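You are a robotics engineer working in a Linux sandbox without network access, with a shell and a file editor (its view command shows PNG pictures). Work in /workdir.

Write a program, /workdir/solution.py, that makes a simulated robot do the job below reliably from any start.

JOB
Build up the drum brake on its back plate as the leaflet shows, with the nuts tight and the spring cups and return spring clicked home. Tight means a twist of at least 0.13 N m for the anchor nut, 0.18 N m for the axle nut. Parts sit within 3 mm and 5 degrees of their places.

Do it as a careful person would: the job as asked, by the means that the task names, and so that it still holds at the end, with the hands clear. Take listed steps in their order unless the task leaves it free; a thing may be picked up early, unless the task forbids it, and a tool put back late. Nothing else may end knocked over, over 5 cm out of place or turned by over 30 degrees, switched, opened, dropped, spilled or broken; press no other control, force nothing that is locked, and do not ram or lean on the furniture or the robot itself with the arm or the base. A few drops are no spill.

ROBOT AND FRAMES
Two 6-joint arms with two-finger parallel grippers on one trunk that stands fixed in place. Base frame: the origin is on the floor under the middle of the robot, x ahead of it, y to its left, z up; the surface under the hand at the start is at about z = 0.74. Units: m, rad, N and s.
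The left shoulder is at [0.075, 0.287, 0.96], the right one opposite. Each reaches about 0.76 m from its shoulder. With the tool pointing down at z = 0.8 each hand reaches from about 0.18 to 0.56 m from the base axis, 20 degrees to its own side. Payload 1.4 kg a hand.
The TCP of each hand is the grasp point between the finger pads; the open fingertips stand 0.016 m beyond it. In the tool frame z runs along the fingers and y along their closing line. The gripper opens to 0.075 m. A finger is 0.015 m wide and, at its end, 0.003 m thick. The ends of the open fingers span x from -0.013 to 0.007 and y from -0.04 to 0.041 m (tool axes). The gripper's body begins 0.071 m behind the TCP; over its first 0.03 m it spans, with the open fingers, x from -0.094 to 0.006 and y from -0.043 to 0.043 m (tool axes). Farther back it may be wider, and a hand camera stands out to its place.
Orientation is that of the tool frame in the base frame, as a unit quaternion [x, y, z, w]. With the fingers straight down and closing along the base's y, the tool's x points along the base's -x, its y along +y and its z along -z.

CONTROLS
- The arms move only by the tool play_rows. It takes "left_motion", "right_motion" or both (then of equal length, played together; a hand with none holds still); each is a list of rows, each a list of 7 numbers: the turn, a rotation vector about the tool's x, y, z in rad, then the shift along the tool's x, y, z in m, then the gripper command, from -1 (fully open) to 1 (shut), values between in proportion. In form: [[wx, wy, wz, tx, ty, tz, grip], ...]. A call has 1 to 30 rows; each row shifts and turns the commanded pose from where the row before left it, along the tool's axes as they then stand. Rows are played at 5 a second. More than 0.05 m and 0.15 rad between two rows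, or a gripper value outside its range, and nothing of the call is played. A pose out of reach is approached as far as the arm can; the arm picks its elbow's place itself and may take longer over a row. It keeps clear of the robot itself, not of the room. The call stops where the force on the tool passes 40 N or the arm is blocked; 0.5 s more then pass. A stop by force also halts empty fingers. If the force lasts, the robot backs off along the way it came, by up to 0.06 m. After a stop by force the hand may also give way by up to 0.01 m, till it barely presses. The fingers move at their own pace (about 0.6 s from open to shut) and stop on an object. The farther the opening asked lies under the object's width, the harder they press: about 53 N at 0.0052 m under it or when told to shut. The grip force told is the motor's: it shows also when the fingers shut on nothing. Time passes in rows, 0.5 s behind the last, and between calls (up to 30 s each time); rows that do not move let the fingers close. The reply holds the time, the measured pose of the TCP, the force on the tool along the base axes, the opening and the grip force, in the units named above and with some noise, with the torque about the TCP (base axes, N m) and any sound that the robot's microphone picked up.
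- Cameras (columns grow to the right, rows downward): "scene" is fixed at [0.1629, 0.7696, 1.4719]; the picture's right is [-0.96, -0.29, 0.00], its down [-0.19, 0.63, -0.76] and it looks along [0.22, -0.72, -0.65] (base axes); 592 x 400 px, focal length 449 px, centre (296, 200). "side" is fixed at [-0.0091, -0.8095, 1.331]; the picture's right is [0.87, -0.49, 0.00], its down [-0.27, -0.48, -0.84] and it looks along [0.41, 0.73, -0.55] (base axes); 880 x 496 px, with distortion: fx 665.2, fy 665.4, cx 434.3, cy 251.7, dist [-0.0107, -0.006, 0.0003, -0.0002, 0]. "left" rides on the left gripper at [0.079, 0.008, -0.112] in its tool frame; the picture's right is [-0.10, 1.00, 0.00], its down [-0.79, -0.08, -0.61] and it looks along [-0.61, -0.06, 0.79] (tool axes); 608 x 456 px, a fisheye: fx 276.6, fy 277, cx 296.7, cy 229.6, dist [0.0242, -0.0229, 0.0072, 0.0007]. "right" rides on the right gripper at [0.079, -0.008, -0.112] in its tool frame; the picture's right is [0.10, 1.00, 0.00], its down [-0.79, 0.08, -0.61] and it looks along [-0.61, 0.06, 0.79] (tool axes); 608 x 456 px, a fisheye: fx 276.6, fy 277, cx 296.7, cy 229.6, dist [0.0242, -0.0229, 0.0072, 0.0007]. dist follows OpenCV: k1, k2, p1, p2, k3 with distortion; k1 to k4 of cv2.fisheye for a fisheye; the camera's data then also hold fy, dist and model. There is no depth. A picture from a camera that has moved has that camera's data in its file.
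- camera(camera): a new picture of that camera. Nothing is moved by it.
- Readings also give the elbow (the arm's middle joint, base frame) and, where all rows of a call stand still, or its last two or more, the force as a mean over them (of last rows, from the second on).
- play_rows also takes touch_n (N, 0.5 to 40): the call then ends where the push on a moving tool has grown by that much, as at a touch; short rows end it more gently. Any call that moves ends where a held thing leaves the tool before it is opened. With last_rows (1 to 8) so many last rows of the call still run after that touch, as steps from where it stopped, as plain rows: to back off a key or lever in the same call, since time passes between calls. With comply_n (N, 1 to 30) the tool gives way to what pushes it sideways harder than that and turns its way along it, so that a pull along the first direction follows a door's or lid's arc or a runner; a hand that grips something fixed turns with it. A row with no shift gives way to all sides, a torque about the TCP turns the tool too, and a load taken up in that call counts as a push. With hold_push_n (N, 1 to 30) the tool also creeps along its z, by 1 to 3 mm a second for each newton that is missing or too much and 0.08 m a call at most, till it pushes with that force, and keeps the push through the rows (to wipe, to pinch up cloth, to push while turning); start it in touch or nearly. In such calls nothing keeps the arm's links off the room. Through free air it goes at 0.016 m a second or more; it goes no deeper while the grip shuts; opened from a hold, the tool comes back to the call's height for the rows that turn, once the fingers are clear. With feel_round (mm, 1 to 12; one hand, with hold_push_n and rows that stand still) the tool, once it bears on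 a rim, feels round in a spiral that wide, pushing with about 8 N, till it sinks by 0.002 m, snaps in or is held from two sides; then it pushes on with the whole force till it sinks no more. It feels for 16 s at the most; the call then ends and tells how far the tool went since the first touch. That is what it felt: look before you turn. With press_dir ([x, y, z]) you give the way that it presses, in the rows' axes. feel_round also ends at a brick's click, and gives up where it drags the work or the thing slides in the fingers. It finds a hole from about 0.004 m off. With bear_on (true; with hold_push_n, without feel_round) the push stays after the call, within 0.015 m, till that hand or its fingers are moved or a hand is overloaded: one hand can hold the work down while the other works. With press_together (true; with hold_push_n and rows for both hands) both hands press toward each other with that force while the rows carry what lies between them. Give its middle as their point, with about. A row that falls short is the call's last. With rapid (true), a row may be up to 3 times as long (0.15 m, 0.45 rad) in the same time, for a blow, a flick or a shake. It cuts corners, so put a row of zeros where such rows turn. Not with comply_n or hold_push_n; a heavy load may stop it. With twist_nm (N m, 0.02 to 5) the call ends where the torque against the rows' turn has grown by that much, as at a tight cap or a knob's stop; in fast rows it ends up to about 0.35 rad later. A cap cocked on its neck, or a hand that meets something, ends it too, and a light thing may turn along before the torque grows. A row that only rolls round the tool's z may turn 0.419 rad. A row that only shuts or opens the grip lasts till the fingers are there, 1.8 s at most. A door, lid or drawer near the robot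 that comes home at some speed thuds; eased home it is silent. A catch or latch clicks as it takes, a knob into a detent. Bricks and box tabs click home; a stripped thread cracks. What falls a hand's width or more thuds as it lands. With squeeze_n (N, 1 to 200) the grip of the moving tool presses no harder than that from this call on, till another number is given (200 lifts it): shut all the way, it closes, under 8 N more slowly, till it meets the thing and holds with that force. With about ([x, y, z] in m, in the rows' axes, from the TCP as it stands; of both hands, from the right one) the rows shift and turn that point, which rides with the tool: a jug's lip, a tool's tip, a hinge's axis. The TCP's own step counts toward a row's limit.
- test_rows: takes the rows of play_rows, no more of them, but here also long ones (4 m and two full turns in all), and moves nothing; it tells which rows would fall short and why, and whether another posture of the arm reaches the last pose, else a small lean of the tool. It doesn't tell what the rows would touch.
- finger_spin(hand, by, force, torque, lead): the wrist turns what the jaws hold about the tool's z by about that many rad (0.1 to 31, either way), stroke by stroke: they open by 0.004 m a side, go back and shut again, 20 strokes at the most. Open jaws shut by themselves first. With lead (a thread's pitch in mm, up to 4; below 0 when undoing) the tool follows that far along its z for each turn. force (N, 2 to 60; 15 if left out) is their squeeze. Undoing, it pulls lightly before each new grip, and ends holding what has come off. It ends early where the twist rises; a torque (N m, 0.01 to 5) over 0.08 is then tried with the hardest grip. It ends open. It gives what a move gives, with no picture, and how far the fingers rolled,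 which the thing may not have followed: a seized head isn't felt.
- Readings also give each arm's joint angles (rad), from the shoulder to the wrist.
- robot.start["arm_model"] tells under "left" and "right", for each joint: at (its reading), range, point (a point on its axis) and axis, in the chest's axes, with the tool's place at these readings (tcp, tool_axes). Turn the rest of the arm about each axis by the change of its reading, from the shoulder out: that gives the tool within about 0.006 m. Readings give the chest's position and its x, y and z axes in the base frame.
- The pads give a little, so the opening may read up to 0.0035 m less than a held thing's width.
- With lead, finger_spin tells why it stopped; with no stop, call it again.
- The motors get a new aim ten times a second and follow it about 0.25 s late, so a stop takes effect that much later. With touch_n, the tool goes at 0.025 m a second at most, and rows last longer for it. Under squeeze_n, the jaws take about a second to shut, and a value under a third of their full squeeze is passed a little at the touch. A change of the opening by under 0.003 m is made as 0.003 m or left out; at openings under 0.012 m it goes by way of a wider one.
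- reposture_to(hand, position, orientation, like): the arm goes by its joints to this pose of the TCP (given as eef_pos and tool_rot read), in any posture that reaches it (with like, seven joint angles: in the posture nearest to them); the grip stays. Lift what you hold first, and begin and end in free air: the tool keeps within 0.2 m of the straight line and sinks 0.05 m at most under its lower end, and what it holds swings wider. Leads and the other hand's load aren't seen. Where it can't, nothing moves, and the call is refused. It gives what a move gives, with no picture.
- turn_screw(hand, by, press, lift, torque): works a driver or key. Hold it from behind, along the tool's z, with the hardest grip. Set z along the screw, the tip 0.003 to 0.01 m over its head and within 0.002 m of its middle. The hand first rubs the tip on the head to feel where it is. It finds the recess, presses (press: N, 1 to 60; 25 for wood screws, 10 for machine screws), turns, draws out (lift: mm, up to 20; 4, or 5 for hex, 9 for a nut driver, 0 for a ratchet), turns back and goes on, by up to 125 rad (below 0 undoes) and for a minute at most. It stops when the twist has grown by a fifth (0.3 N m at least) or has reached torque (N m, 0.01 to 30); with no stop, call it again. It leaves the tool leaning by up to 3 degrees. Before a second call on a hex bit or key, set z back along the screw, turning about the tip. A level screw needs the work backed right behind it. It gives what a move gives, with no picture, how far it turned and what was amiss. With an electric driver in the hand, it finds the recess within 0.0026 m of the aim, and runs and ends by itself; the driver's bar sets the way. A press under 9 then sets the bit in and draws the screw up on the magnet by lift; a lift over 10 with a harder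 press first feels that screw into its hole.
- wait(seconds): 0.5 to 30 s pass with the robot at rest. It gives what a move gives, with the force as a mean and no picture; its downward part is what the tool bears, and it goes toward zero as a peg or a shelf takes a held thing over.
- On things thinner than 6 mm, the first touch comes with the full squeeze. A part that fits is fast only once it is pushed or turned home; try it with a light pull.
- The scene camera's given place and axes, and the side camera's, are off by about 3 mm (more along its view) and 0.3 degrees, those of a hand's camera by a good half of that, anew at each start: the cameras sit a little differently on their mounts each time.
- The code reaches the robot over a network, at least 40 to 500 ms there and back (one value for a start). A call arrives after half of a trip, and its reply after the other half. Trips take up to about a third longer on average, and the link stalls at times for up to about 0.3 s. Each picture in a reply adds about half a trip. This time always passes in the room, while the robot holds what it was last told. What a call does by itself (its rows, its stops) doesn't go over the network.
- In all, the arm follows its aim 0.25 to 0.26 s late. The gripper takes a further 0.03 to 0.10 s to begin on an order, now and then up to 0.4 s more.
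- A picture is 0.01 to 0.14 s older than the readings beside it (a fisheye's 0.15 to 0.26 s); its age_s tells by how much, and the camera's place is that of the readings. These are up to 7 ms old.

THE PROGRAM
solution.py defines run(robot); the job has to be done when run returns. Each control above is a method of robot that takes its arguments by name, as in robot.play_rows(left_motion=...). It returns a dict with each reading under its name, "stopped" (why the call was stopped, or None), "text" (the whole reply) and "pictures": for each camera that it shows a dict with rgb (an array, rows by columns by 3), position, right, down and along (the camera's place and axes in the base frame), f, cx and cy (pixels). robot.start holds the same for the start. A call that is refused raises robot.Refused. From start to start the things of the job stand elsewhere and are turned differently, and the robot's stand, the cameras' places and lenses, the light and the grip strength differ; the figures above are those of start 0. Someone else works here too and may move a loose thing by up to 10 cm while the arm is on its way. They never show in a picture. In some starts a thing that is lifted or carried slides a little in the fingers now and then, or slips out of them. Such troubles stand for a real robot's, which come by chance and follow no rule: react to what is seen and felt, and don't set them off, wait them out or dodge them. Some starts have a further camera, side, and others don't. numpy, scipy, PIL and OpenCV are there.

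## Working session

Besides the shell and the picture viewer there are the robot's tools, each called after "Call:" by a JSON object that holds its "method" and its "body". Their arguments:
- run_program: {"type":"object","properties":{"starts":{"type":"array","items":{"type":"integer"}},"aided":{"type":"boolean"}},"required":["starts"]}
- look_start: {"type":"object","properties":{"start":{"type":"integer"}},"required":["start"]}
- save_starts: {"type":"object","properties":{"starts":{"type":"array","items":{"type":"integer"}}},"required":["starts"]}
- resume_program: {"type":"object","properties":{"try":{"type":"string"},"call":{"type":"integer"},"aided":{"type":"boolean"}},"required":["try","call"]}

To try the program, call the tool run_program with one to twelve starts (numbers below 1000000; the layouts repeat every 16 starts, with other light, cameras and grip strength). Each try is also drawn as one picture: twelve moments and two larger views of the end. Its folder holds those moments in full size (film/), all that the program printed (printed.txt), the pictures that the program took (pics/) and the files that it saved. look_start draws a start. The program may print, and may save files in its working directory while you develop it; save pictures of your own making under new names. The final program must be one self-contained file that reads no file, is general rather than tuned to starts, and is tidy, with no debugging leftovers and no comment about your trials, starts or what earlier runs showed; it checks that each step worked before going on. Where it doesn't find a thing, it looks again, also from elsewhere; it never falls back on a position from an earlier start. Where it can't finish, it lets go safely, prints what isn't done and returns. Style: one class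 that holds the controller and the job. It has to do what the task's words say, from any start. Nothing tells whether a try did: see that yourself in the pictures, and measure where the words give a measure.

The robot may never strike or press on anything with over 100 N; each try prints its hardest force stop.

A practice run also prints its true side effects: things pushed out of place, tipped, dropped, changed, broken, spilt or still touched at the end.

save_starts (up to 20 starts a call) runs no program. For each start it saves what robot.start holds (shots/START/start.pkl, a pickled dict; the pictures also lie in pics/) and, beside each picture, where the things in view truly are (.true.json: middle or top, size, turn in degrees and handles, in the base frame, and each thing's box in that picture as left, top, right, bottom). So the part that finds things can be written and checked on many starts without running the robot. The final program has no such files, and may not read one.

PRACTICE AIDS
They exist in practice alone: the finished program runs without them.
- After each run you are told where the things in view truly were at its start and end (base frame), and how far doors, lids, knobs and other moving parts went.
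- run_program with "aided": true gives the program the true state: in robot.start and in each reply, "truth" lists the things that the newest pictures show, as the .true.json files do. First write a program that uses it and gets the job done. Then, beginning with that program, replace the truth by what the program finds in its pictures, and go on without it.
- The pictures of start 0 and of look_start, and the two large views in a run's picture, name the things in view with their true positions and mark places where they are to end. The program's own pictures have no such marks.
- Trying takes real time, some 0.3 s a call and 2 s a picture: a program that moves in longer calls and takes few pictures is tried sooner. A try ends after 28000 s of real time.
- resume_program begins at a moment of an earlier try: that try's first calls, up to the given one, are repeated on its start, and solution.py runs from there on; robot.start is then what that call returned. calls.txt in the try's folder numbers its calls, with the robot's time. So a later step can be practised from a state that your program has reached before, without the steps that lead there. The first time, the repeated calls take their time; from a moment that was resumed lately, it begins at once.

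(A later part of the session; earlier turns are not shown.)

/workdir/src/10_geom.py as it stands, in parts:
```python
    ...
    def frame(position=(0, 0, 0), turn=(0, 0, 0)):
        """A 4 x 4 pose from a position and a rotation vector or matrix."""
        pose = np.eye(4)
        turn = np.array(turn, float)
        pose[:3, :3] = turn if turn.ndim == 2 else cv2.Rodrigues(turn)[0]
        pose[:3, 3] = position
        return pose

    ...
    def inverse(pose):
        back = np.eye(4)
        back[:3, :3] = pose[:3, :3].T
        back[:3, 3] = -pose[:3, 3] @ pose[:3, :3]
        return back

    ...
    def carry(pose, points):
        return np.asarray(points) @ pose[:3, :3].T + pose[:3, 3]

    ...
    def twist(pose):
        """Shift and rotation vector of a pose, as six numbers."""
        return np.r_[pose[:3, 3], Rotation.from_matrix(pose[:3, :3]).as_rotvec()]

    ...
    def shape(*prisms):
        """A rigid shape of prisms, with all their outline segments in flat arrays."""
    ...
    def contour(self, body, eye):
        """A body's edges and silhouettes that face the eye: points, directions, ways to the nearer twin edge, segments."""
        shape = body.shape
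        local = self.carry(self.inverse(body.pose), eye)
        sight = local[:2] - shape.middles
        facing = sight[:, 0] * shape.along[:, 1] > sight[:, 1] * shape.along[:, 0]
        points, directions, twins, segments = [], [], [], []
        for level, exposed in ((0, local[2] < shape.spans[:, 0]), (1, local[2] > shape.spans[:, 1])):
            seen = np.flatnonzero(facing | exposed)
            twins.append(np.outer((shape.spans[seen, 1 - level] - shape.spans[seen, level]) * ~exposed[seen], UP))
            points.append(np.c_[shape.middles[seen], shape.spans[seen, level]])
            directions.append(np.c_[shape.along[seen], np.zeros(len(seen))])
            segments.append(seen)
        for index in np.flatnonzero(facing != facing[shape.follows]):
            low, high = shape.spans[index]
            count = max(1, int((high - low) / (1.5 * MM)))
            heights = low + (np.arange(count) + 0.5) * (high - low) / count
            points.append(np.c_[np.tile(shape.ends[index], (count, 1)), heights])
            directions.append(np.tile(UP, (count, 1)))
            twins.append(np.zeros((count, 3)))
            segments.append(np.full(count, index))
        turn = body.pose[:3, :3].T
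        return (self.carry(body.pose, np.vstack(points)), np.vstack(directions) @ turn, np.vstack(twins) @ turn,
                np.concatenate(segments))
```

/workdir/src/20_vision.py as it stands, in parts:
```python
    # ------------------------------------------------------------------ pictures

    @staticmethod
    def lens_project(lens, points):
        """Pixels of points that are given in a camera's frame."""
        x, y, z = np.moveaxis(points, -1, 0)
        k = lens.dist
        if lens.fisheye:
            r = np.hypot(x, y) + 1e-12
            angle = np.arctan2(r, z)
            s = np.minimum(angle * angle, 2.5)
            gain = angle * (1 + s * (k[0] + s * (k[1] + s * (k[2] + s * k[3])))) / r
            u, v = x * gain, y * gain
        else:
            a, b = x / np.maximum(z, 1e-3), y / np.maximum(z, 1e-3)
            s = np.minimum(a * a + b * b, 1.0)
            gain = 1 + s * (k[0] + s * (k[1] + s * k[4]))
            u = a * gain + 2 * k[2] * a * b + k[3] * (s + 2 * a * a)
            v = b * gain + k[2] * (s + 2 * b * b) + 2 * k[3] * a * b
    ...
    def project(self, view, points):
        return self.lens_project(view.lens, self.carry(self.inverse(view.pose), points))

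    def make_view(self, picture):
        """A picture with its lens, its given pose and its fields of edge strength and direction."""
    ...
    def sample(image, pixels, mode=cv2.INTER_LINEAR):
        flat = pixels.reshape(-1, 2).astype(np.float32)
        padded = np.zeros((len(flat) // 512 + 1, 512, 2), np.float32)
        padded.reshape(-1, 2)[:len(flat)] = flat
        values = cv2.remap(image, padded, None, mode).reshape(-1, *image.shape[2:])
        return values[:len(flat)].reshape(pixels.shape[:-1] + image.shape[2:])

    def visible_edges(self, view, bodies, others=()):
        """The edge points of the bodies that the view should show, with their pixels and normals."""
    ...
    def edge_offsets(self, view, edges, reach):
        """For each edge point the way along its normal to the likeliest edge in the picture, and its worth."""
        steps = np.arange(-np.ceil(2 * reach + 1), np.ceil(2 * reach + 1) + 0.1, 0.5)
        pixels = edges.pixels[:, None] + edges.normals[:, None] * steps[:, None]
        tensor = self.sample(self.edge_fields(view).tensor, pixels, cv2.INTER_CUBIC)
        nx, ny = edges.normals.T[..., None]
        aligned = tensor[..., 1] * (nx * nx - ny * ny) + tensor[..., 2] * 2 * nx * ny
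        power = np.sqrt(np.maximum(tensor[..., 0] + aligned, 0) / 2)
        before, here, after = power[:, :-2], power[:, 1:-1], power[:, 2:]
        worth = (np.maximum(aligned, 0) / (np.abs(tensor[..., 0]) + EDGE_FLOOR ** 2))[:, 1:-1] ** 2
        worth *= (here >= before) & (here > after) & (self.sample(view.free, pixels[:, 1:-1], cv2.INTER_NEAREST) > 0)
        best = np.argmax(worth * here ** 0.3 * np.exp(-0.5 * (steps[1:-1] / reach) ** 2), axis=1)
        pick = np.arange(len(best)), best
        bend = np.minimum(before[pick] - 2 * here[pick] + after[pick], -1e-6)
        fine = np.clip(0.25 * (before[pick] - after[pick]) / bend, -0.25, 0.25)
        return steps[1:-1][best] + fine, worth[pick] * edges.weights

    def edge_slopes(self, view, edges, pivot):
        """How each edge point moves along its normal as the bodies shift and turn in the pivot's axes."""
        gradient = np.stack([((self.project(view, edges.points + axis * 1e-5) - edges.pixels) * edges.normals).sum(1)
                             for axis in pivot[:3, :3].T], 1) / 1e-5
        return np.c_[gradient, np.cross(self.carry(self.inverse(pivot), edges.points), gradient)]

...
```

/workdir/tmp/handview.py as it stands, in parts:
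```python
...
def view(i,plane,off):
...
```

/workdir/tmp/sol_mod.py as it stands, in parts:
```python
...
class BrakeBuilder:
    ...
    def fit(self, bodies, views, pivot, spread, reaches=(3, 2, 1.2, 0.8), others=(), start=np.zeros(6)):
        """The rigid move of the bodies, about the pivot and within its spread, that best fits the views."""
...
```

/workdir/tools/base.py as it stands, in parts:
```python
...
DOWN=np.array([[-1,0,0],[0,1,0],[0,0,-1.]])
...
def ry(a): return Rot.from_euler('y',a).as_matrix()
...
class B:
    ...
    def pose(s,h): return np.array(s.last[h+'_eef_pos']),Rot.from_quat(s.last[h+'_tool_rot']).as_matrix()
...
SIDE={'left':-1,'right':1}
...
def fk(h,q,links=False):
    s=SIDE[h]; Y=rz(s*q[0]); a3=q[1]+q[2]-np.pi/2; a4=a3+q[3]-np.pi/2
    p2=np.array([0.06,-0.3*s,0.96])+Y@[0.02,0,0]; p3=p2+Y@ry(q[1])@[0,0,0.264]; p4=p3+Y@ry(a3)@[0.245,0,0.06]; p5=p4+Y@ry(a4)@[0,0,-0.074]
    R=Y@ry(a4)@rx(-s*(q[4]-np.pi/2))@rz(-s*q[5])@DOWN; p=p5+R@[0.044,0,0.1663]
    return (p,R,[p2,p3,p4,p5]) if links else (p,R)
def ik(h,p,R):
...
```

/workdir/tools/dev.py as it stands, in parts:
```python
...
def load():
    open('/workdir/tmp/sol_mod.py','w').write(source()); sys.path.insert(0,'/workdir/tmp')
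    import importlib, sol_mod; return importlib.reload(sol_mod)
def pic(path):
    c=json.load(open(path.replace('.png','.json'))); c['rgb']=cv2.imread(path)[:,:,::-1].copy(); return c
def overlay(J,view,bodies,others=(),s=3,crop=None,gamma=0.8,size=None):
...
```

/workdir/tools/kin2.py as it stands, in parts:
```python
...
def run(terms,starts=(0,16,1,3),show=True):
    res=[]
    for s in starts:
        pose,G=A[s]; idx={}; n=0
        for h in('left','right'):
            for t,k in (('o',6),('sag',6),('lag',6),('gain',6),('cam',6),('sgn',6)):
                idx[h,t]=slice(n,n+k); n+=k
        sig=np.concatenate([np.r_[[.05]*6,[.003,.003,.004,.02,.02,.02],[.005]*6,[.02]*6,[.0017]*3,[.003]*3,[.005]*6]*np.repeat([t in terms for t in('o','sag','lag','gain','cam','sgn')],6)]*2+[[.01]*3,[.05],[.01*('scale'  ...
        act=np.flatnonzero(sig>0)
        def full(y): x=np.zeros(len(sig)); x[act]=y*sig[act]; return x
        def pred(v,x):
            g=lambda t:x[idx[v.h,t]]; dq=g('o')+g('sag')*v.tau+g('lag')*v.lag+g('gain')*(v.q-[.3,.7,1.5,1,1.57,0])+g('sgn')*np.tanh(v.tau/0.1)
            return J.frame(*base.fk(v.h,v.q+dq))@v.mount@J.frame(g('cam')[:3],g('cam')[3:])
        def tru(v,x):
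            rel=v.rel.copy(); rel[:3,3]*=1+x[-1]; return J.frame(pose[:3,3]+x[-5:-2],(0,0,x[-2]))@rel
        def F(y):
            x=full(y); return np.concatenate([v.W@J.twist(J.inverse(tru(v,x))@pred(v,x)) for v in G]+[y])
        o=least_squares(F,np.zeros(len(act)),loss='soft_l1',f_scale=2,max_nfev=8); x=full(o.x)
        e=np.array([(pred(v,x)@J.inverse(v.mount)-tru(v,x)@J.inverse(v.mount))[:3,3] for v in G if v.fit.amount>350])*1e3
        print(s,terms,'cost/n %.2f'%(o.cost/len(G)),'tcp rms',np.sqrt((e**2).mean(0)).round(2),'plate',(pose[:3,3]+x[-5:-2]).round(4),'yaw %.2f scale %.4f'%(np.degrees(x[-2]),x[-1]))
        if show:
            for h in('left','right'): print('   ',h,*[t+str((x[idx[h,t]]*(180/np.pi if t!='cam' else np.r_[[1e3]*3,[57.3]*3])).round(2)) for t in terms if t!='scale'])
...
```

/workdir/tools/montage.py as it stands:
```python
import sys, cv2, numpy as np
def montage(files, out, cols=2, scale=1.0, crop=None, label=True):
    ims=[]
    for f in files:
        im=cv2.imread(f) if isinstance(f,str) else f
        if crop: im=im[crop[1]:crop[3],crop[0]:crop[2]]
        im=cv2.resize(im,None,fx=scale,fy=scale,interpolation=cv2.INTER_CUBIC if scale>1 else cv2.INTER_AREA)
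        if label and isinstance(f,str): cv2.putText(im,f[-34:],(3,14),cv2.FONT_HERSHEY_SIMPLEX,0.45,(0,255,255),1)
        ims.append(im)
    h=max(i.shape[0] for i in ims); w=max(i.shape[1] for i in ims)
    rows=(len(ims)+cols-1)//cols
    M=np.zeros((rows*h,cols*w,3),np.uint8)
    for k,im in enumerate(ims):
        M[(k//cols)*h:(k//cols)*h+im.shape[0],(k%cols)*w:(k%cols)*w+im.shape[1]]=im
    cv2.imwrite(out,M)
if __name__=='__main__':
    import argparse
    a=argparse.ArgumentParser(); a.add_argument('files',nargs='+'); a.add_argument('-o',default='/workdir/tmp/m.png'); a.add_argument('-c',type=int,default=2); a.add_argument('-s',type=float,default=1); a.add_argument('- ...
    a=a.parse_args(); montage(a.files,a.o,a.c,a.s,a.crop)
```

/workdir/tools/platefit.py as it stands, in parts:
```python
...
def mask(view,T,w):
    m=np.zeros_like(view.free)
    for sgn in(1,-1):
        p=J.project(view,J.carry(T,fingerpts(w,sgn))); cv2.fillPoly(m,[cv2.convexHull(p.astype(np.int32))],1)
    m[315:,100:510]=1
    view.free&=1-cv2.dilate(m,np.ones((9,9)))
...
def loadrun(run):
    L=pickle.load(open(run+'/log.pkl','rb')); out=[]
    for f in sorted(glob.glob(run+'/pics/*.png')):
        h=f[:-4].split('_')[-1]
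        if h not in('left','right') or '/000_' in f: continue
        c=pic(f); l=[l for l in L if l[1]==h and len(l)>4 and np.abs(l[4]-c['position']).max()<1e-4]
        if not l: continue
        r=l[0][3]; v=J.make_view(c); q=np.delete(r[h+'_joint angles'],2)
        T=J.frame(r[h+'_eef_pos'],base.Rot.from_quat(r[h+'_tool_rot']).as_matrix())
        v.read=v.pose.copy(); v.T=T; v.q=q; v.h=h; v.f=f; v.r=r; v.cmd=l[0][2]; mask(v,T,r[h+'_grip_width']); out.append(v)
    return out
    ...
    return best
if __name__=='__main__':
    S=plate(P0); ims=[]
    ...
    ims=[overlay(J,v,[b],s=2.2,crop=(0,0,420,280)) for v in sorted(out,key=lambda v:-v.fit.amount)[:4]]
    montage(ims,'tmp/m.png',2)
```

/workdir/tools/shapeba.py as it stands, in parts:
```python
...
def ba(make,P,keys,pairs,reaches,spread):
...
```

```bash
cd /workdir; python - <<'E'
s=open('tools/kin2.py').read()
s=s.replace("o=least_squares(F,np.zeros(len(act)),loss='soft_l1',f_scale=2,max_nfev=8); x=full(o.x)",
"""y=np.zeros(len(act))
        for it in range(3):
            r0=F(y); Jm=np.array([(F(y+d*1e-4)-r0)/1e-4 for d in np.eye(len(y))]).T; st=np.zeros(len(y)); w=np.ones(len(r0))
            for k in range(10):
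                if it or k: c=((r0+Jm@st)[:6*len(G)].reshape(-1,6)**2).sum(1); w[:6*len(G)]=np.repeat(1/(1+c/20),6)
                st=-np.linalg.solve(Jm.T@(Jm*w[:,None]),Jm.T@(w*r0))
            y=y+st
        x=full(y); o=R(cost=np.median(c)*len(G))""")
s=s.replace("'tcp rms',np.sqrt((e**2).mean(0)).round(2)","'tcp mad',(1.48*np.median(np.abs(e),0)).round(2),'n>40:',(c>40).sum(),len(c)")
open('tools/kin2.py','w').write(s)
E
export OMP_NUM_THREADS=1 OPENBLAS_NUM_THREADS=1; time python tools/kin2.py
```

```text
0 ('o', 'cam', 'scale') cost/n 16.68 tcp mad [0.54 0.32 0.53] n>40: 10 46 plate [ 0.4068 -0.0351  0.7888] yaw -1.16 scale -0.0242
1 ('o', 'cam', 'scale') cost/n 42.29 tcp mad [1.18 0.81 0.89] n>40: 17 31 plate [ 0.4468 -0.0297  0.7887] yaw -0.45 scale -0.0258
0 ('o', 'cam', 'scale', 'sag') cost/n 14.02 tcp mad [0.6  0.55 0.46] n>40: 8 46 plate [ 0.4045 -0.0352  0.791 ] yaw -1.27 scale -0.0232
1 ('o', 'cam', 'scale', 'sag') cost/n 29.28 tcp mad [1.17 0.85 0.69] n>40: 11 31 plate [ 0.4429 -0.0295  0.7929] yaw -0.34 scale -0.0306
0 ('o', 'cam', 'scale', 'sag', 'lag') cost/n 6.82 tcp mad [0.51 0.42 0.38] n>40: 3 46 plate [ 0.4065 -0.0361  0.7892] yaw -1.46 scale -0.0213
1 ('o', 'cam', 'scale', 'sag', 'lag') cost/n 11.55 tcp mad [0.68 0.62 0.64] n>40: 2 31 plate [ 0.4446 -0.0279  0.7933] yaw -0.22 scale -0.0282
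0 ('o', 'cam', 'scale', 'sag', 'lag', 'gain') cost/n 5.28 tcp mad [0.55 0.34 0.21] n>40: 3 46 plate [ 0.4058 -0.0364  0.7886] yaw -1.51 scale -0.0264
    left o[ 1.04  1.46  0.52 -2.35 -1.28  4.25] cam[ 0.08  2.03  0.2   0.02 -0.05 -0.06] sag[ 0.   -0.11 -0.03 -0.11 -0.24  0.  ] lag[-0.18 -0.08 -0.04 -0.09 -0.21 -0.17] gain[-0.19  1.16 -0.52 -0.24  0.52  0.04]
    right o[-1.16  1.03  1.57  0.    0.94 -1.21] cam[-0.95  2.82  1.08  0.08  0.35  0.29] sag[ 0.   -0.13  0.04  0.17 -0.22  0.  ] lag[-0.11 -0.15 -0.06 -0.16 -0.32 -0.17] gain[-0.15  1.71 -0.67 -0.01  0.33 -0.05]
16 ('o', 'cam', 'scale', 'sag', 'lag', 'gain') cost/n 7.17 tcp mad [0.44 0.36 0.33] n>40: 3 46 plate [ 0.4049 -0.036   0.7896] yaw -1.42 scale -0.0313
    left o[ 1.06  1.23  1.26 -2.44 -1.13  3.91] cam[-0.67  4.04  0.73  0.01 -0.25 -0.18] sag[ 0.   -0.09 -0.14 -0.2  -0.05  0.  ] lag[-0.18 -0.06 -0.02 -0.24 -0.14 -0.25] gain[-0.4   0.63 -0.95 -0.51  0.1   0.06]
    right o[-1.21  0.32  2.04 -0.01  0.7  -1.18] cam[ 0.28  0.33 -0.45  0.07  0.21  0.14] sag[ 0.   -0.08 -0.02  0.15 -0.18  0.  ] lag[-0.06 -0.2  -0.08 -0.27 -0.37 -0.21] gain[-0.36  1.2  -0.93 -0.16  0.35 -0.11]
1 ('o', 'cam', 'scale', 'sag', 'lag', 'gain') cost/n 12.19 tcp mad [0.62 0.69 0.47] n>40: 0 31 plate [ 0.4441 -0.0293  0.7924] yaw -0.34 scale -0.0316
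    left o[-0.49  0.17  0.82  1.65 -2.59  1.23] cam[ 1.83  1.82 -3.97  0.04  0.12  0.04] sag[ 0.   -0.02 -0.05 -0.14  0.14  0.  ] lag[-0.16 -0.13 -0.11 -0.16 -0.13 -0.21] gain[-0.25  0.62 -0.49 -0.56 -0.29 -0.21]
    right o[-0.23 -0.83  1.6   0.52 -0.15  0.18] cam[ 1.7   2.12 -1.36  0.11  0.08  0.01] sag[ 0.   -0.02  0.16 -0.04 -0.5   0.  ] lag[-0.22 -0.17 -0.13 -0.2  -0.2  -0.1 ] gain[-0.09  1.05 -0.48  0.15  1.15 -0.49]
3 ('o', 'cam', 'scale', 'sag', 'lag', 'gain') cost/n 13.71 tcp mad [0.56 0.46 0.71] n>40: 7 25 plate [ 0.4433 -0.0718  0.7941] yaw 0.48 scale -0.0286
    left o[-0.26  0.69  2.02  3.87  0.33 -1.02] cam[-0.62  1.75  0.17  0.21 -0.2  -0.12] sag[ 0.   -0.06 -0.41 -0.71 -1.24  0.  ] lag[-0.27 -0.08  0.11 -0.45 -0.18 -0.13] gain[-0.94  0.72 -1.28 -1.35  2.68 -0.47]
    right o[ 0.54 -1.22 -0.23  1.57  0.37  2.47] cam[-0.34  0.63  0.39 -0.12  0.05  0.06] sag[ 0.    0.07  0.18  0.09 -0.23  0.  ] lag[-0.16 -0.24 -0.16 -0.37 -0.25 -0.36] gain[ 0.14  0.68  0.09  0.28  0.56 -0.43]
real	0m6.729s
user	0m6.703s
sys	0m0.024s
```

```bash
cd /workdir
cat > tmp/t2.py <<'E'
import sys; sys.path.insert(0,'/workdir/tools')
from kinfit import *
k=122/125; Pn={a:round(b*k,2) for a,b in {'R': 125, 't': 4, 'rh': 9.7, 'xh': 84.15, 'd1': 61.25, 'z1': 4.15, 'd2': 34.12, 'z2': 26.57, 'd3': 19.84, 'z3': 75.67, 'd4': 16.18, 'z4': 98.38, 'da': 9.63, 'db': 9.41, 'zb': 20.03, 'za': 36.48, 'xa': -82.08, 'ya': 24.6, 'ds': 5.61, 'zs': 40.98, 'xs': 0.05, 'ys': 90.31}.items()}
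A=pickle.load(open('tmp/kin.pkl','rb'))
for ex in(1,2.2):
  for s in (0,3):
    pairs=[]
    for v in A[s][1]:
        if v.fit.amount<400: continue
        w=J.make_view(pic(v.f)); mask(w,v.T,v.r[v.h+'_grip_width']); w.pose=v.rel.copy(); w.pose[:3,3]*=k
        g=w.rgb.astype(np.float32); m=cv2.GaussianBlur(g.mean(2),(0,0),12)[...,None]+12
        w.rgb=(((g+12)/m)**ex/ex*np.sqrt(m)*0.5)**2-12; pairs.append((w,np.eye(4)))
    P=dict(Pn); import io,contextlib
    with contextlib.redirect_stdout(io.StringIO()): ba(plate2,P,[k for k in P if k not in('R','t')],pairs,(1,.8,.8,.8,.8),np.array([.008]*3+[.05]*3))
    print(ex,s,np.mean([v.fit.score for v,_ in pairs]).round(3),' '.join('%s %.1f'%i for i in P.items()))
E
export OMP_NUM_THREADS=1 OPENBLAS_NUM_THREADS=1; python tmp/t2.py
```

```text
1 0 0.487 R 122.0 t 3.9 rh 9.6 xh 82.2 d1 59.9 z1 4.4 d2 33.3 z2 26.0 d3 19.4 z3 74.0 d4 15.7 z4 96.2 da 9.5 db 9.1 zb 19.9 za 35.7 xa -80.2 ya 24.0 ds 5.5 zs 40.5 xs -0.0 ys 88.2
1 3 0.459 R 122.0 t 3.9 rh 9.8 xh 82.2 d1 59.8 z1 4.2 d2 32.9 z2 26.2 d3 19.7 z3 74.1 d4 15.7 z4 96.1 da 9.5 db 9.0 zb 19.8 za 35.6 xa -80.1 ya 24.0 ds 5.7 zs 39.6 xs 0.1 ys 88.2
2.2 0 0.478 R 122.0 t 3.9 rh 10.0 xh 82.3 d1 60.1 z1 4.6 d2 33.3 z2 26.2 d3 19.7 z3 74.3 d4 15.8 z4 96.3 da 9.8 db 9.3 zb 20.3 za 35.6 xa -80.2 ya 24.1 ds 5.8 zs 40.2 xs 0.0 ys 88.2
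2.2 3 0.448 R 122.0 t 3.9 rh 10.2 xh 82.3 d1 59.9 z1 4.4 d2 32.9 z2 26.3 d3 19.8 z3 74.4 d4 15.7 z4 96.3 da 9.6 db 9.1 zb 20.2 za 35.6 xa -80.2 ya 24.0 ds 5.9 zs 39.6 xs 0.1 ys 88.2
```

```bash
cd /workdir; python - <<'E'
s=open('src/20_vision.py').read()
a=s.index('    @staticmethod\n    def edge_fields'); b=s.index('    @staticmethod\n    def sample')
s=s[:a]+'''    @staticmethod
    def edge_fields(view):
        """Per pixel: colour structure tensor and slope of the light; edge direction (angle doubled) times clarity."""
        if view.fields is None:
            rgb = view.rgb.astype(np.float32)
            light, tone = (cv2.GaussianBlur(image, (0, 0), 0.6) for image in ((rgb / 255) ** 2.2, np.sqrt(rgb + 12) * 20))
            slope = np.sqrt((cv2.Scharr(light, -1, 1, 0) ** 2 + cv2.Scharr(light, -1, 0, 1) ** 2).sum(2))
            gx, gy = cv2.Scharr(tone, -1, 1, 0) / 32, cv2.Scharr(tone, -1, 0, 1) / 32
            xx, yy, xy = (gx * gx).mean(2), (gy * gy).mean(2), (gx * gy).mean(2)
            tensor = np.dstack([xx + yy, xx - yy, 2 * xy, slope])
            crest = (slope / (cv2.dilate(slope, np.ones((3, 3))) + 1e-6)) ** 2
            clarity = crest * view.free / (tensor[..., 0] + EDGE_FLOOR ** 2)
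            view.fields = Record(tensor=tensor, direction=tensor[..., 1:3] * clarity[..., None])
        return view.fields

'''+s[b:]
s=s.replace('''        power = np.sqrt(np.maximum(tensor[..., 0] + aligned, 0) / 2)
        before, here, after = power[:, :-2], power[:, 1:-1], power[:, 2:]
''','''        before, here, after = tensor[:, :-2, 3], tensor[:, 1:-1, 3], tensor[:, 2:, 3]
''').replace("worth * here ** 0.3 * np.exp","worth * np.abs(tensor[:, 1:-1, 0]) ** 0.15 * np.exp").replace("after[pick], -1e-6)","after[pick], -1e-9)")
open('src/20_vision.py','w').write(s)
E
cat > tmp/t3.py <<'E'
import sys; sys.path.insert(0,'/workdir/tools')
from platefit import *
def plane(vs,fn,u,w,res,grid=10):
    A,B=np.meshgrid(np.arange(*u,res),np.arange(*w,res)); acc=0
    for v in vs: acc=acc+J.sample(v.rgb.astype(np.float32),J.project(v,J.carry(v.T,fn(A,B)*1e-3)),cv2.INTER_CUBIC)
    im=(255*(np.clip(acc/len(vs),0,255)/255)**0.6).astype(np.uint8)[:,:,::-1].copy()
    for x in range(-200,200,grid):
        c=(0,255,255) if x==0 else (0,120,120)
        if u[0]<x<u[1]: k=int((x-u[0])/res); im[::3,k]=c; cv2.putText(im,str(x),(k+2,12),0,0.4,(0,0,255),1)
        if w[0]<x<w[1]: k=int((x-w[0])/res); im[k,::3]=c; cv2.putText(im,str(x),(2,k-2),0,0.4,(0,0,255),1)
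    return im
if __name__=='__main__':
  ims=[]
  for h in('left','right'):
    vs=[]
    for s in range(16):
        st=pickle.load(open('shots/%d/start.pkl'%s,'rb')); v=J.make_view(st['pictures'][h]); v.T=J.frame(st[h+'_eef_pos'],base.Rot.from_quat(st[h+'_tool_rot']).as_matrix()); vs.append(v)
        if s<3: print(h,J.twist(J.inverse(v.T)@v.pose).round(4),st[h+'_grip_width'],v.lens)
    ims.append(plane(vs,lambda a,b:np.stack([a*0+6.5,a,b],-1),(-90,90),(-80,25),0.2))
    ims.append(np.hstack([plane(vs,lambda a,b:np.stack([a,a*0+y,b],-1),(-70,20),(-80,25),0.2) for y in(-37.5,37.5)]))
  montage(ims,'tmp/m.png',2)
E
python tmp/t3.py
```

```text
left [ 0.0785  0.0079 -0.1113 -0.4963 -0.5442  1.6026] 0.0751 namespace(fx=276.6, fy=277.0, cx=296.7, cy=229.6, dist=array([ 0.0242, -0.0229,  0.0072,  0.0007,  0.    ,  0.    ,  0.    ,  0.    ,  0.    ]), fisheye=True)
left [ 0.0795  0.0083 -0.1117 -0.4953 -0.5497  1.603 ] 0.075 namespace(fx=276.6, fy=277.0, cx=296.7, cy=229.6, dist=array([ 0.0242, -0.0229,  0.0072,  0.0007,  0.    ,  0.    ,  0.    ,  0.    ,  0.    ]), fisheye=True)
left [ 0.079   0.0082 -0.1118 -0.4956 -0.545   1.6019] 0.0749 namespace(fx=276.6, fy=277.0, cx=296.7, cy=229.6, dist=array([ 0.0242, -0.0229,  0.0072,  0.0007,  0.    ,  0.    ,  0.    ,  0.    ,  0.    ]), fisheye=True)
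right [ 0.0784 -0.0084 -0.1119 -0.5342 -0.4828  1.4155] 0.0751 namespace(fx=276.6, fy=277.0, cx=296.7, cy=229.6, dist=array([ 0.0242, -0.0229,  0.0072,  0.0007,  0.    ,  0.    ,  0.    ,  0.    ,  0.    ]), fisheye=True)
right [ 0.0781 -0.0073 -0.1118 -0.5324 -0.4848  1.4166] 0.075 namespace(fx=276.6, fy=277.0, cx=296.7, cy=229.6, dist=array([ 0.0242, -0.0229,  0.0072,  0.0007,  0.    ,  0.    ,  0.    ,  0.    ,  0.    ]), fisheye=True)
right [ 0.0783 -0.0074 -0.112  -0.5341 -0.4834  1.415 ] 0.0749 namespace(fx=276.6, fy=277.0, cx=296.7, cy=229.6, dist=array([ 0.0242, -0.0229,  0.0072,  0.0007,  0.    ,  0.    ,  0.    ,  0.    ,  0.    ]), fisheye=True)
```

View /workdir/tmp/m.png

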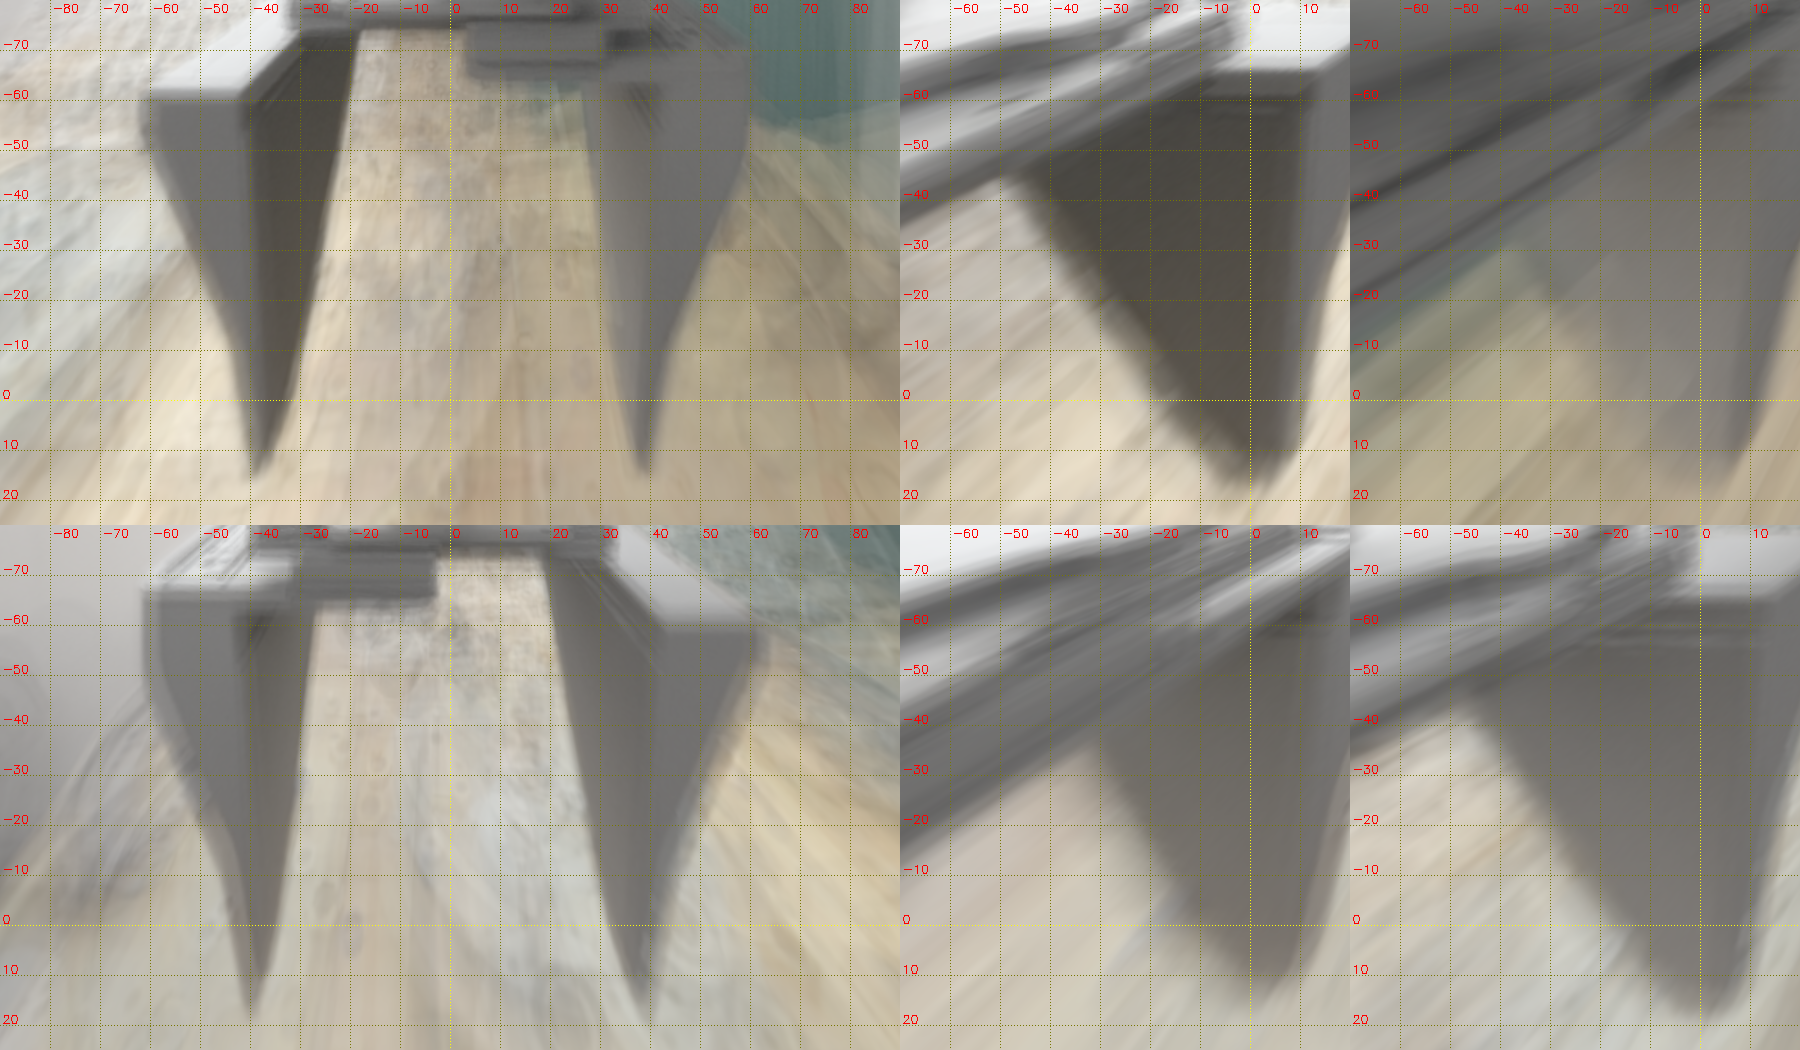

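```bash
cd /workdir; python - <<'E'
s=open('src/10_geom.py').read()
s=s.replace('''        shape = body.shape
        local = self.carry(self.inverse(body.pose), eye)
        sight''','''        shape, turn = body.shape, body.pose[:3, :3].T
        if not shape.prisms:
            count = len(shape.points)
            return self.carry(body.pose, shape.points), shape.directions @ turn, np.zeros((count, 3)), np.arange(count)
        local = self.carry(self.inverse(body.pose), eye)
        sight''').replace("        turn = body.pose[:3, :3].T\n        return (self","        return (self")
s=s.replace('''    @staticmethod
    def outline_distance''','''    @staticmethod
    def wires(*lines):
        """A shape that is nothing but edges: open lines through points given in mm."""
        points, directions = [], []
        for line in lines:
            for a, b in zip(np.array(line[:-1]) * MM, np.array(line[1:]) * MM):
                length = np.linalg.norm(b - a)
                count = int(np.ceil(length / (1.5 * MM)))
                points.append(a + np.outer((np.arange(count) + 0.5) / count, b - a))
                directions.append(np.tile((b - a) / length, (count, 1)))
        return Record(prisms=(), points=np.vstack(points), directions=np.vstack(directions))

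    @staticmethod
    def outline_distance''')
open('src/10_geom.py','w').write(s)
E
cat > tmp/t4.py <<'E'
import sys; sys.path.insert(0,'/workdir/tools')
from platefit import *
SL=np.array([[-6,0,14],[-12,0,5],[-25,0,-14],[-33,0,-28.]]); OU=np.array([[5,2.5,14],[7,4.5,0],[8,6,-10],[8.5,9,-20],[9,13,-30],[10,19,-45.]])
def fing(SL,OU,w=75): return J.wires(*[(l+[0,w/2,0])*[1,s,1] for l in(SL,OU) for s in(1,-1)])
V=[]
for h in('left','right'):
    for s in range(16):
        st=pickle.load(open('shots/%d/start.pkl'%s,'rb')); v=J.make_view(st['pictures'][h]); T=J.frame(*base.fk(h,np.delete(st[h+'_joint angles'],2))); T=J.frame(st[h+'_eef_pos'],base.Rot.from_quat(st[h+'_tool_rot']).as_matrix()); v.pose=J.inverse(T)@v.pose; v.h=h; V.append(v)
for h in('left','right'):
    m=np.mean([J.twist(v.pose) for v in V if v.h==h],0); print(h,m.round(5))
    for v in V:
        if v.h==h: v.pose=J.frame(m[:3],m[3:])
sp=np.array([.002]*3+[0]*3)
for it in range(7):
    S=fing(SL,OU); H=np.eye(10)*.3; g=np.zeros(10); st=[]; sc=[]
    for v in V:
        b=R(shape=S,pose=np.eye(4)); f=J.fit([b],[v],np.eye(4),sp,reaches=(5,3,2,1.2,1)); b.pose=f.move; v.b=b; st.append(f.state[:3]); sc.append(f.score)
        e=J.visible_edges(v,[b]); o,w=J.edge_offsets(v,e,1.5); w=w/(1+o**2); G=J.edge_slopes(v,e,np.eye(4))[:,:3]*1e-3; P=S.points[e.segments]*1e3
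        sl=np.abs(np.abs(P[:,1])-37.5)<1e-6; A=np.zeros((len(o),10))
        for k in range(4): A[:,k]=sl*G[:,0]*np.interp(-P[:,2],-SL[:,2],np.eye(4)[k])
        for k in range(6): A[:,4+k]=~sl*G[:,1]*np.sign(P[:,1])*np.interp(-P[:,2],-OU[:,2],np.eye(6)[k])
        o=o+G@(np.mean(pst,0)*1e3) if it else o
        H+=A.T@(A*w[:,None]); g+=A.T@(w*o)
    d=np.linalg.solve(H,g); SL[:,0]+=d[:4]; OU[:,1]+=d[4:]; pst=st=np.array(st)
print(SL[:,0],OU[:,1]); print('mean',st[:16].mean(0)*1e3,st[16:].mean(0)*1e3,'std',st.std(0)*1e3); print(np.round(sc,2))
montage([overlay(J,v,[v.b],s=2,crop=(140,170,460,300),gamma=.6) for v in V[1::6]],'tmp/m.png',3)
E
python tmp/t4.py
```

```text
left [ 0.0789  0.0078 -0.1114 -0.4966 -0.5472  1.6018]
right [ 0.0788 -0.0077 -0.1119 -0.5343 -0.4835  1.4152]
[ -3.1287 -13.7428 -25.6277 -34.3122] [ 4.8252  5.6607  6.3676  9.1301 12.8818 17.8975]
mean [-1.3425  0.3926  1.7885] [-1.0165 -0.4198  1.9302] std [1.4918 1.1185 1.7195]
[0.63 0.64 0.64 0.66 0.63 0.67 0.64 0.61 0.6  0.69 0.64 0.74 0.68 0.62 0.62 0.7  0.64 0.76 0.68 0.63 0.65 0.68 0.62 0.75 0.65 0.6  0.54 0.69 0.61 0.72 0.61 0.65]
```

View /workdir/tmp/m.png

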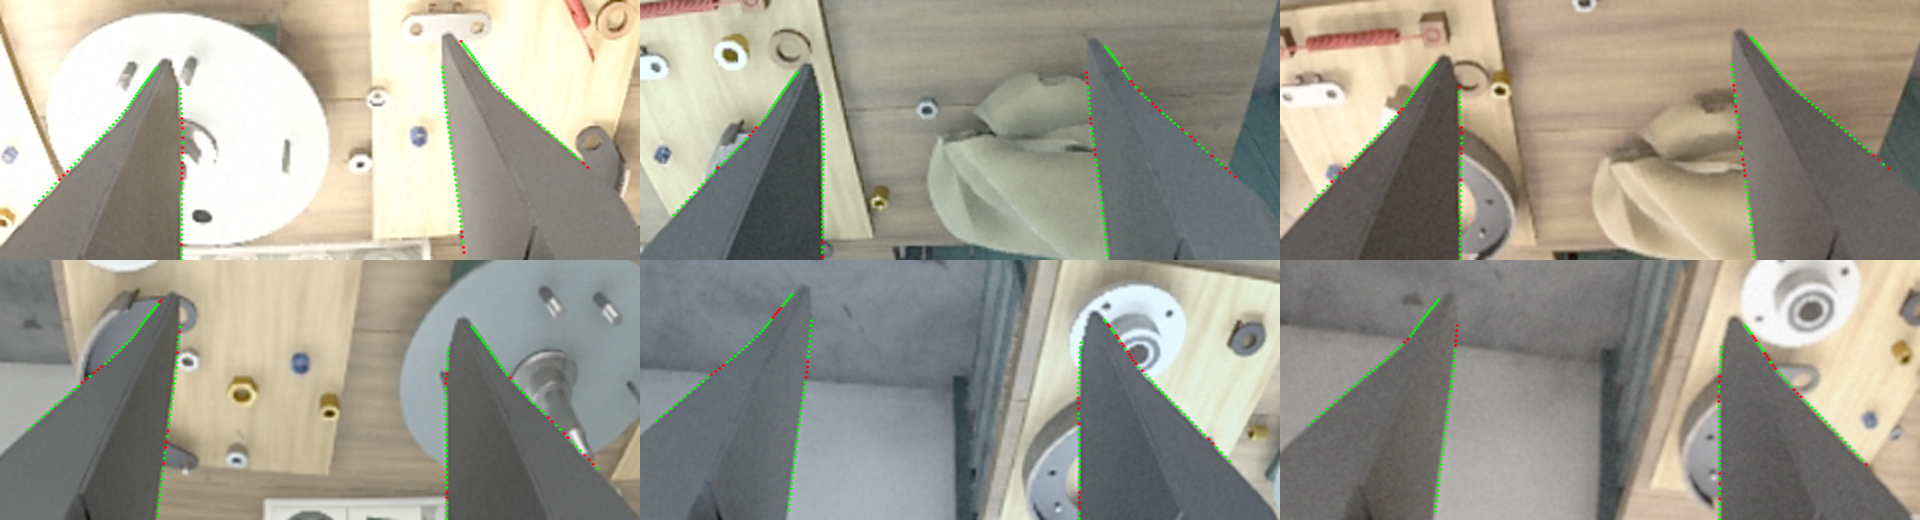

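```bash
cd /workdir; python - <<'E'
s=open('tmp/t4.py').read()
s=s.replace("SL=np.array([[-6,0,14],[-12,0,5],[-25,0,-14],[-33,0,-28.]]); OU=np.array([[5,2.5,14],[7,4.5,0],[8,6,-10],[8.5,9,-20],[9,13,-30],[10,19,-45.]])",
"SL=np.array([[0,-.3,16.5],[-7,-.3,14],[-13,-.3,5],[-33,-.3,-25.]]); OU=np.array([[4,2.5,15],[7,4.5,0],[8,6,-10],[8.5,9,-20],[9,13,-30],[10,19,-45.]])")
s=s.replace("sl=np.abs(np.abs(P[:,1])-37.5)<1e-6","sl=P[:,0]<1").replace("A[:,k]=sl*G[:,0]*","A[:,k]=sl*G[:,1]*np.sign(P[:,1])*").replace("SL[:,0]+=d[:4]","SL[:,1]+=d[:4]").replace("print(SL[:,0],","print(SL[:,1],").replace("range(7)","range(14)").replace("np.eye(10)*.3","np.eye(10)*.03")
open('tmp/t4.py','w').write(s)
E
python tmp/t4.py
cat > tools/layout0.py <<'E'
import sys; sys.path.insert(0,'/workdir/tools')
from platefit import *
OFF={'left':np.radians([1.04,1.46,.52,-2.35,-1.28,4.25]),'right':np.radians([-1.16,1.03,1.57,0,.94,-1.21])}
GAIN={'left':np.radians([-.19,1.16,-.52,-.24,.52,.04]),'right':np.radians([-.15,1.71,-.67,0,.33,-.05])}
MOUNT={'left':J.frame([.0789,.0078,-.1116],[-.4966,-.5472,1.6018]),'right':J.frame([.0788,-.0078,-.1118],[-.5343,-.4835,1.4152])}
def get(f):
    v=J.make_view(pic(f)); h=f[:-4].split('_')[-1]; T=v.pose@J.inverse(MOUNT[h]); q=base.ik(h,T[:3,3],T[:3,:3]); v.h=h; v.f=f
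    if q is None: return None
    mask(v,T,.075); dq=OFF[h]+GAIN[h]*(q-[.3,.7,1.5,1,1.57,0])+np.radians([0,-.5,0,0,0,0]); v.pose=J.frame(*base.fk(h,q+dq))@MOUNT[h]; return v
if __name__=='__main__':
    import json
    V=[v for v in map(get,sorted(glob.glob('runs/004_start0/pics/*_left.png')+glob.glob('runs/004_start0/pics/*_right.png'))) if v]
    T=json.load(open('shots/0/pics/000_scene.true.json')); T=T['things'] if isinstance(T,dict) else T
    T2=json.load(open('shots/0/pics/000_side.true.json')); T2=T2['things'] if isinstance(T2,dict) else T2
    D={(t['name'],tuple(t['centre'])):t for t in T+T2}
    for (n,c),t in D.items():
        ok=[(np.linalg.norm(v.pose[:3,3]-c).round(3),v.f[-13:-4].strip('/')) for v in V if J.sample(v.free,J.project(v,np.array([c])),0)[0]]
        print(n,c,t['size'],t.get('yaw'),[(float(a),b) for a,b in sorted(ok)[:3]])
E
python tools/layout0.py
```

```text
left [ 0.0789  0.0078 -0.1114 -0.4966 -0.5472  1.6018]
right [ 0.0788 -0.0077 -0.1119 -0.5343 -0.4835  1.4152]
[-0.2749  0.0035 -0.5324 -0.4432] [ 4.7529  4.9812  5.6213  8.4881 12.2107 17.2436]
mean [-0.6977  0.4398 -0.1554] [-0.3696 -0.4682 -0.03  ] std [1.4807 1.13   1.7162]
[0.63 0.63 0.64 0.65 0.63 0.67 0.63 0.6  0.6  0.7  0.65 0.74 0.69 0.61 0.61 0.7  0.65 0.77 0.68 0.63 0.65 0.67 0.63 0.73 0.65 0.61 0.54 0.7  0.6  0.73 0.6  0.65]
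anchor bush (0.504, 0.201, 0.762) [0.017, 0.017, 0.019] -19.0 [(0.191, '037_left'), (0.2, '040_left'), (0.244, '035_left')]
left trailer brakeshoe (0.464, 0.313, 0.769) [0.108, 0.193, 0.034] -90.0 [(0.15, '040_left'), (0.218, '037_left'), (0.22, '032_left')]
cam roller (0.361, 0.126, 0.751) [0.021, 0.021, 0.014] 5.0 [(0.18, '035_left'), (0.252, '028_left'), (0.253, '032_left')]
blue steady spring (0.43, 0.175, 0.759) [0.016, 0.015, 0.014] -90.0 [(0.161, '037_left'), (0.193, '040_left'), (0.195, '035_left')]
anchor bush (0.513, -0.274, 0.762) [0.017, 0.017, 0.019] 94.0 [(0.202, '079_right'), (0.219, '081_right'), (0.258, '076_right')]
right trailer brakeshoe (0.465, -0.363, 0.769) [0.108, 0.193, 0.034] -90.0 [(0.167, '081_right'), (0.21, '079_right'), (0.234, '074_right')]
cam roller (0.548, -0.254, 0.759) [0.021, 0.021, 0.014] 8.0 [(0.224, '079_right'), (0.25, '081_right'), (0.286, '076_right')]
blue steady spring (0.43, -0.225, 0.759) [0.016, 0.015, 0.014] -90.0 [(0.165, '079_right'), (0.201, '076_right'), (0.218, '081_right')]
flanged cam bush (0.441, 0.405, 0.75) [0.028, 0.028, 0.021] -48.0 [(0.192, '040_left'), (0.239, '032_left'), (0.311, '035_left')]
brake camshaft (0.465, 0.27, 0.777) [0.019, 0.042, 0.05] -90.0 [(0.145, '040_left'), (0.186, '037_left'), (0.218, '032_left')]
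anchor link (0.322, 0.193, 0.762) [0.072, 0.024, 0.005] -90.0 [(0.194, '032_left'), (0.214, '028_left'), (0.235, '030_left')]
alloy hub (0.274, -0.383, 0.778) [0.096, 0.096, 0.052] -166.0 [(0.18, '072_right'), (0.228, '069_right'), (0.313, '067_right')]
black axle washer (0.295, -0.24, 0.762) [0.036, 0.036, 0.004] -90.0 [(0.201, '069_right'), (0.208, '074_right'), (0.237, '072_right')]
spring cup (0.295, 0.355, 0.756) [0.019, 0.019, 0.009] 170.0 [(0.202, '030_left'), (0.271, '028_left'), (0.331, '025_left')]
anchor nut (0.231, -0.068, 0.745) [0.017, 0.02, 0.01] -168.0 [(0.255, '069_right'), (0.306, '028_left'), (0.35, '072_right')]
spring cup (0.52, -0.161, 0.744) [0.019, 0.019, 0.009] 62.0 [(0.229, '079_right'), (0.299, '081_right'), (0.39, '037_left')]
```

```bash
cd /workdir; cat tools/base.py > solution.py; cat >> solution.py <<'E'
PLAY=np.radians([.4,1.65,1.25,.9,.85,.8]); SG=np.array([1,1,-1,1,1,1])
def run(robot):
    last=robot.start; rng=np.random.default_rng(int(abs(last['left_eef_pos'][0])*1e4+last['pictures']['scene']['position'][0]*1e5)); H=('left','right')
    rq=lambda h:np.delete(last[h+'_joint angles'],2)
    qc={h:rq(h) for h in H}; L=[]
    def play(paths):
        nonlocal last
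        kw={}
        for h in H:
            rows=[]; p0,R0=fk(h,qc[h])
            for q in paths[h]:
                p,R=fk(h,q); rows.append([*map(float,Rot.from_matrix(R0.T@R).as_rotvec()),*map(float,R0.T@(p-p0)),-1]); p0,R0=p,R
            kw[h+'_motion']=rows
        try: last=robot.play_rows(**kw)
        except robot.Refused as e: print('refused',e); return
        for h in H: qc[h]=paths[h][-1]
    V=[(1,0,0,2),(1,2,.5,12),(1,1.6,.6,12),(2,1.6,.6,16),(2,1.3,.7,24),(1,2,.6,24),(1,2,.8,6),(1,1.3,.7,12)]
    for blk,(x,t) in enumerate(((.38,.25),(.5,.55),(.42,.35))):
        q0={h:ik(h,np.array([x,-SIDE[h]*.27,.93]),ry(-t)@DOWN) for h in H}
        play({h:list(np.linspace(qc[h],q0[h],13)[1:]) for h in H})
        for k,(per,a0,a1,n) in enumerate(V):
            tg={h:q0[h]+np.radians(rng.uniform(-2,2,6)) for h in H}; qb={h:rq(h) for h in H}; t0=last['time_s']
            play({h:list(np.linspace(qc[h],tg[h],3)[1:])+[tg[h]+PLAY*SG*np.linspace(a0,a1,n//per)[i//per]*(-1)**(i//per) for i in range(n)]+[tg[h]] for h in H})
            qa={h:rq(h) for h in H}; t1=last['time_s']
            play({h:[tg[h]]*3 for h in H})
            for h in H: L.append((blk,k,h,tg[h],qb[h],qa[h],rq(h),t1-t0))
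    pickle.dump(L,open('d.pkl','wb'))
E
```

```text
(no output)
```

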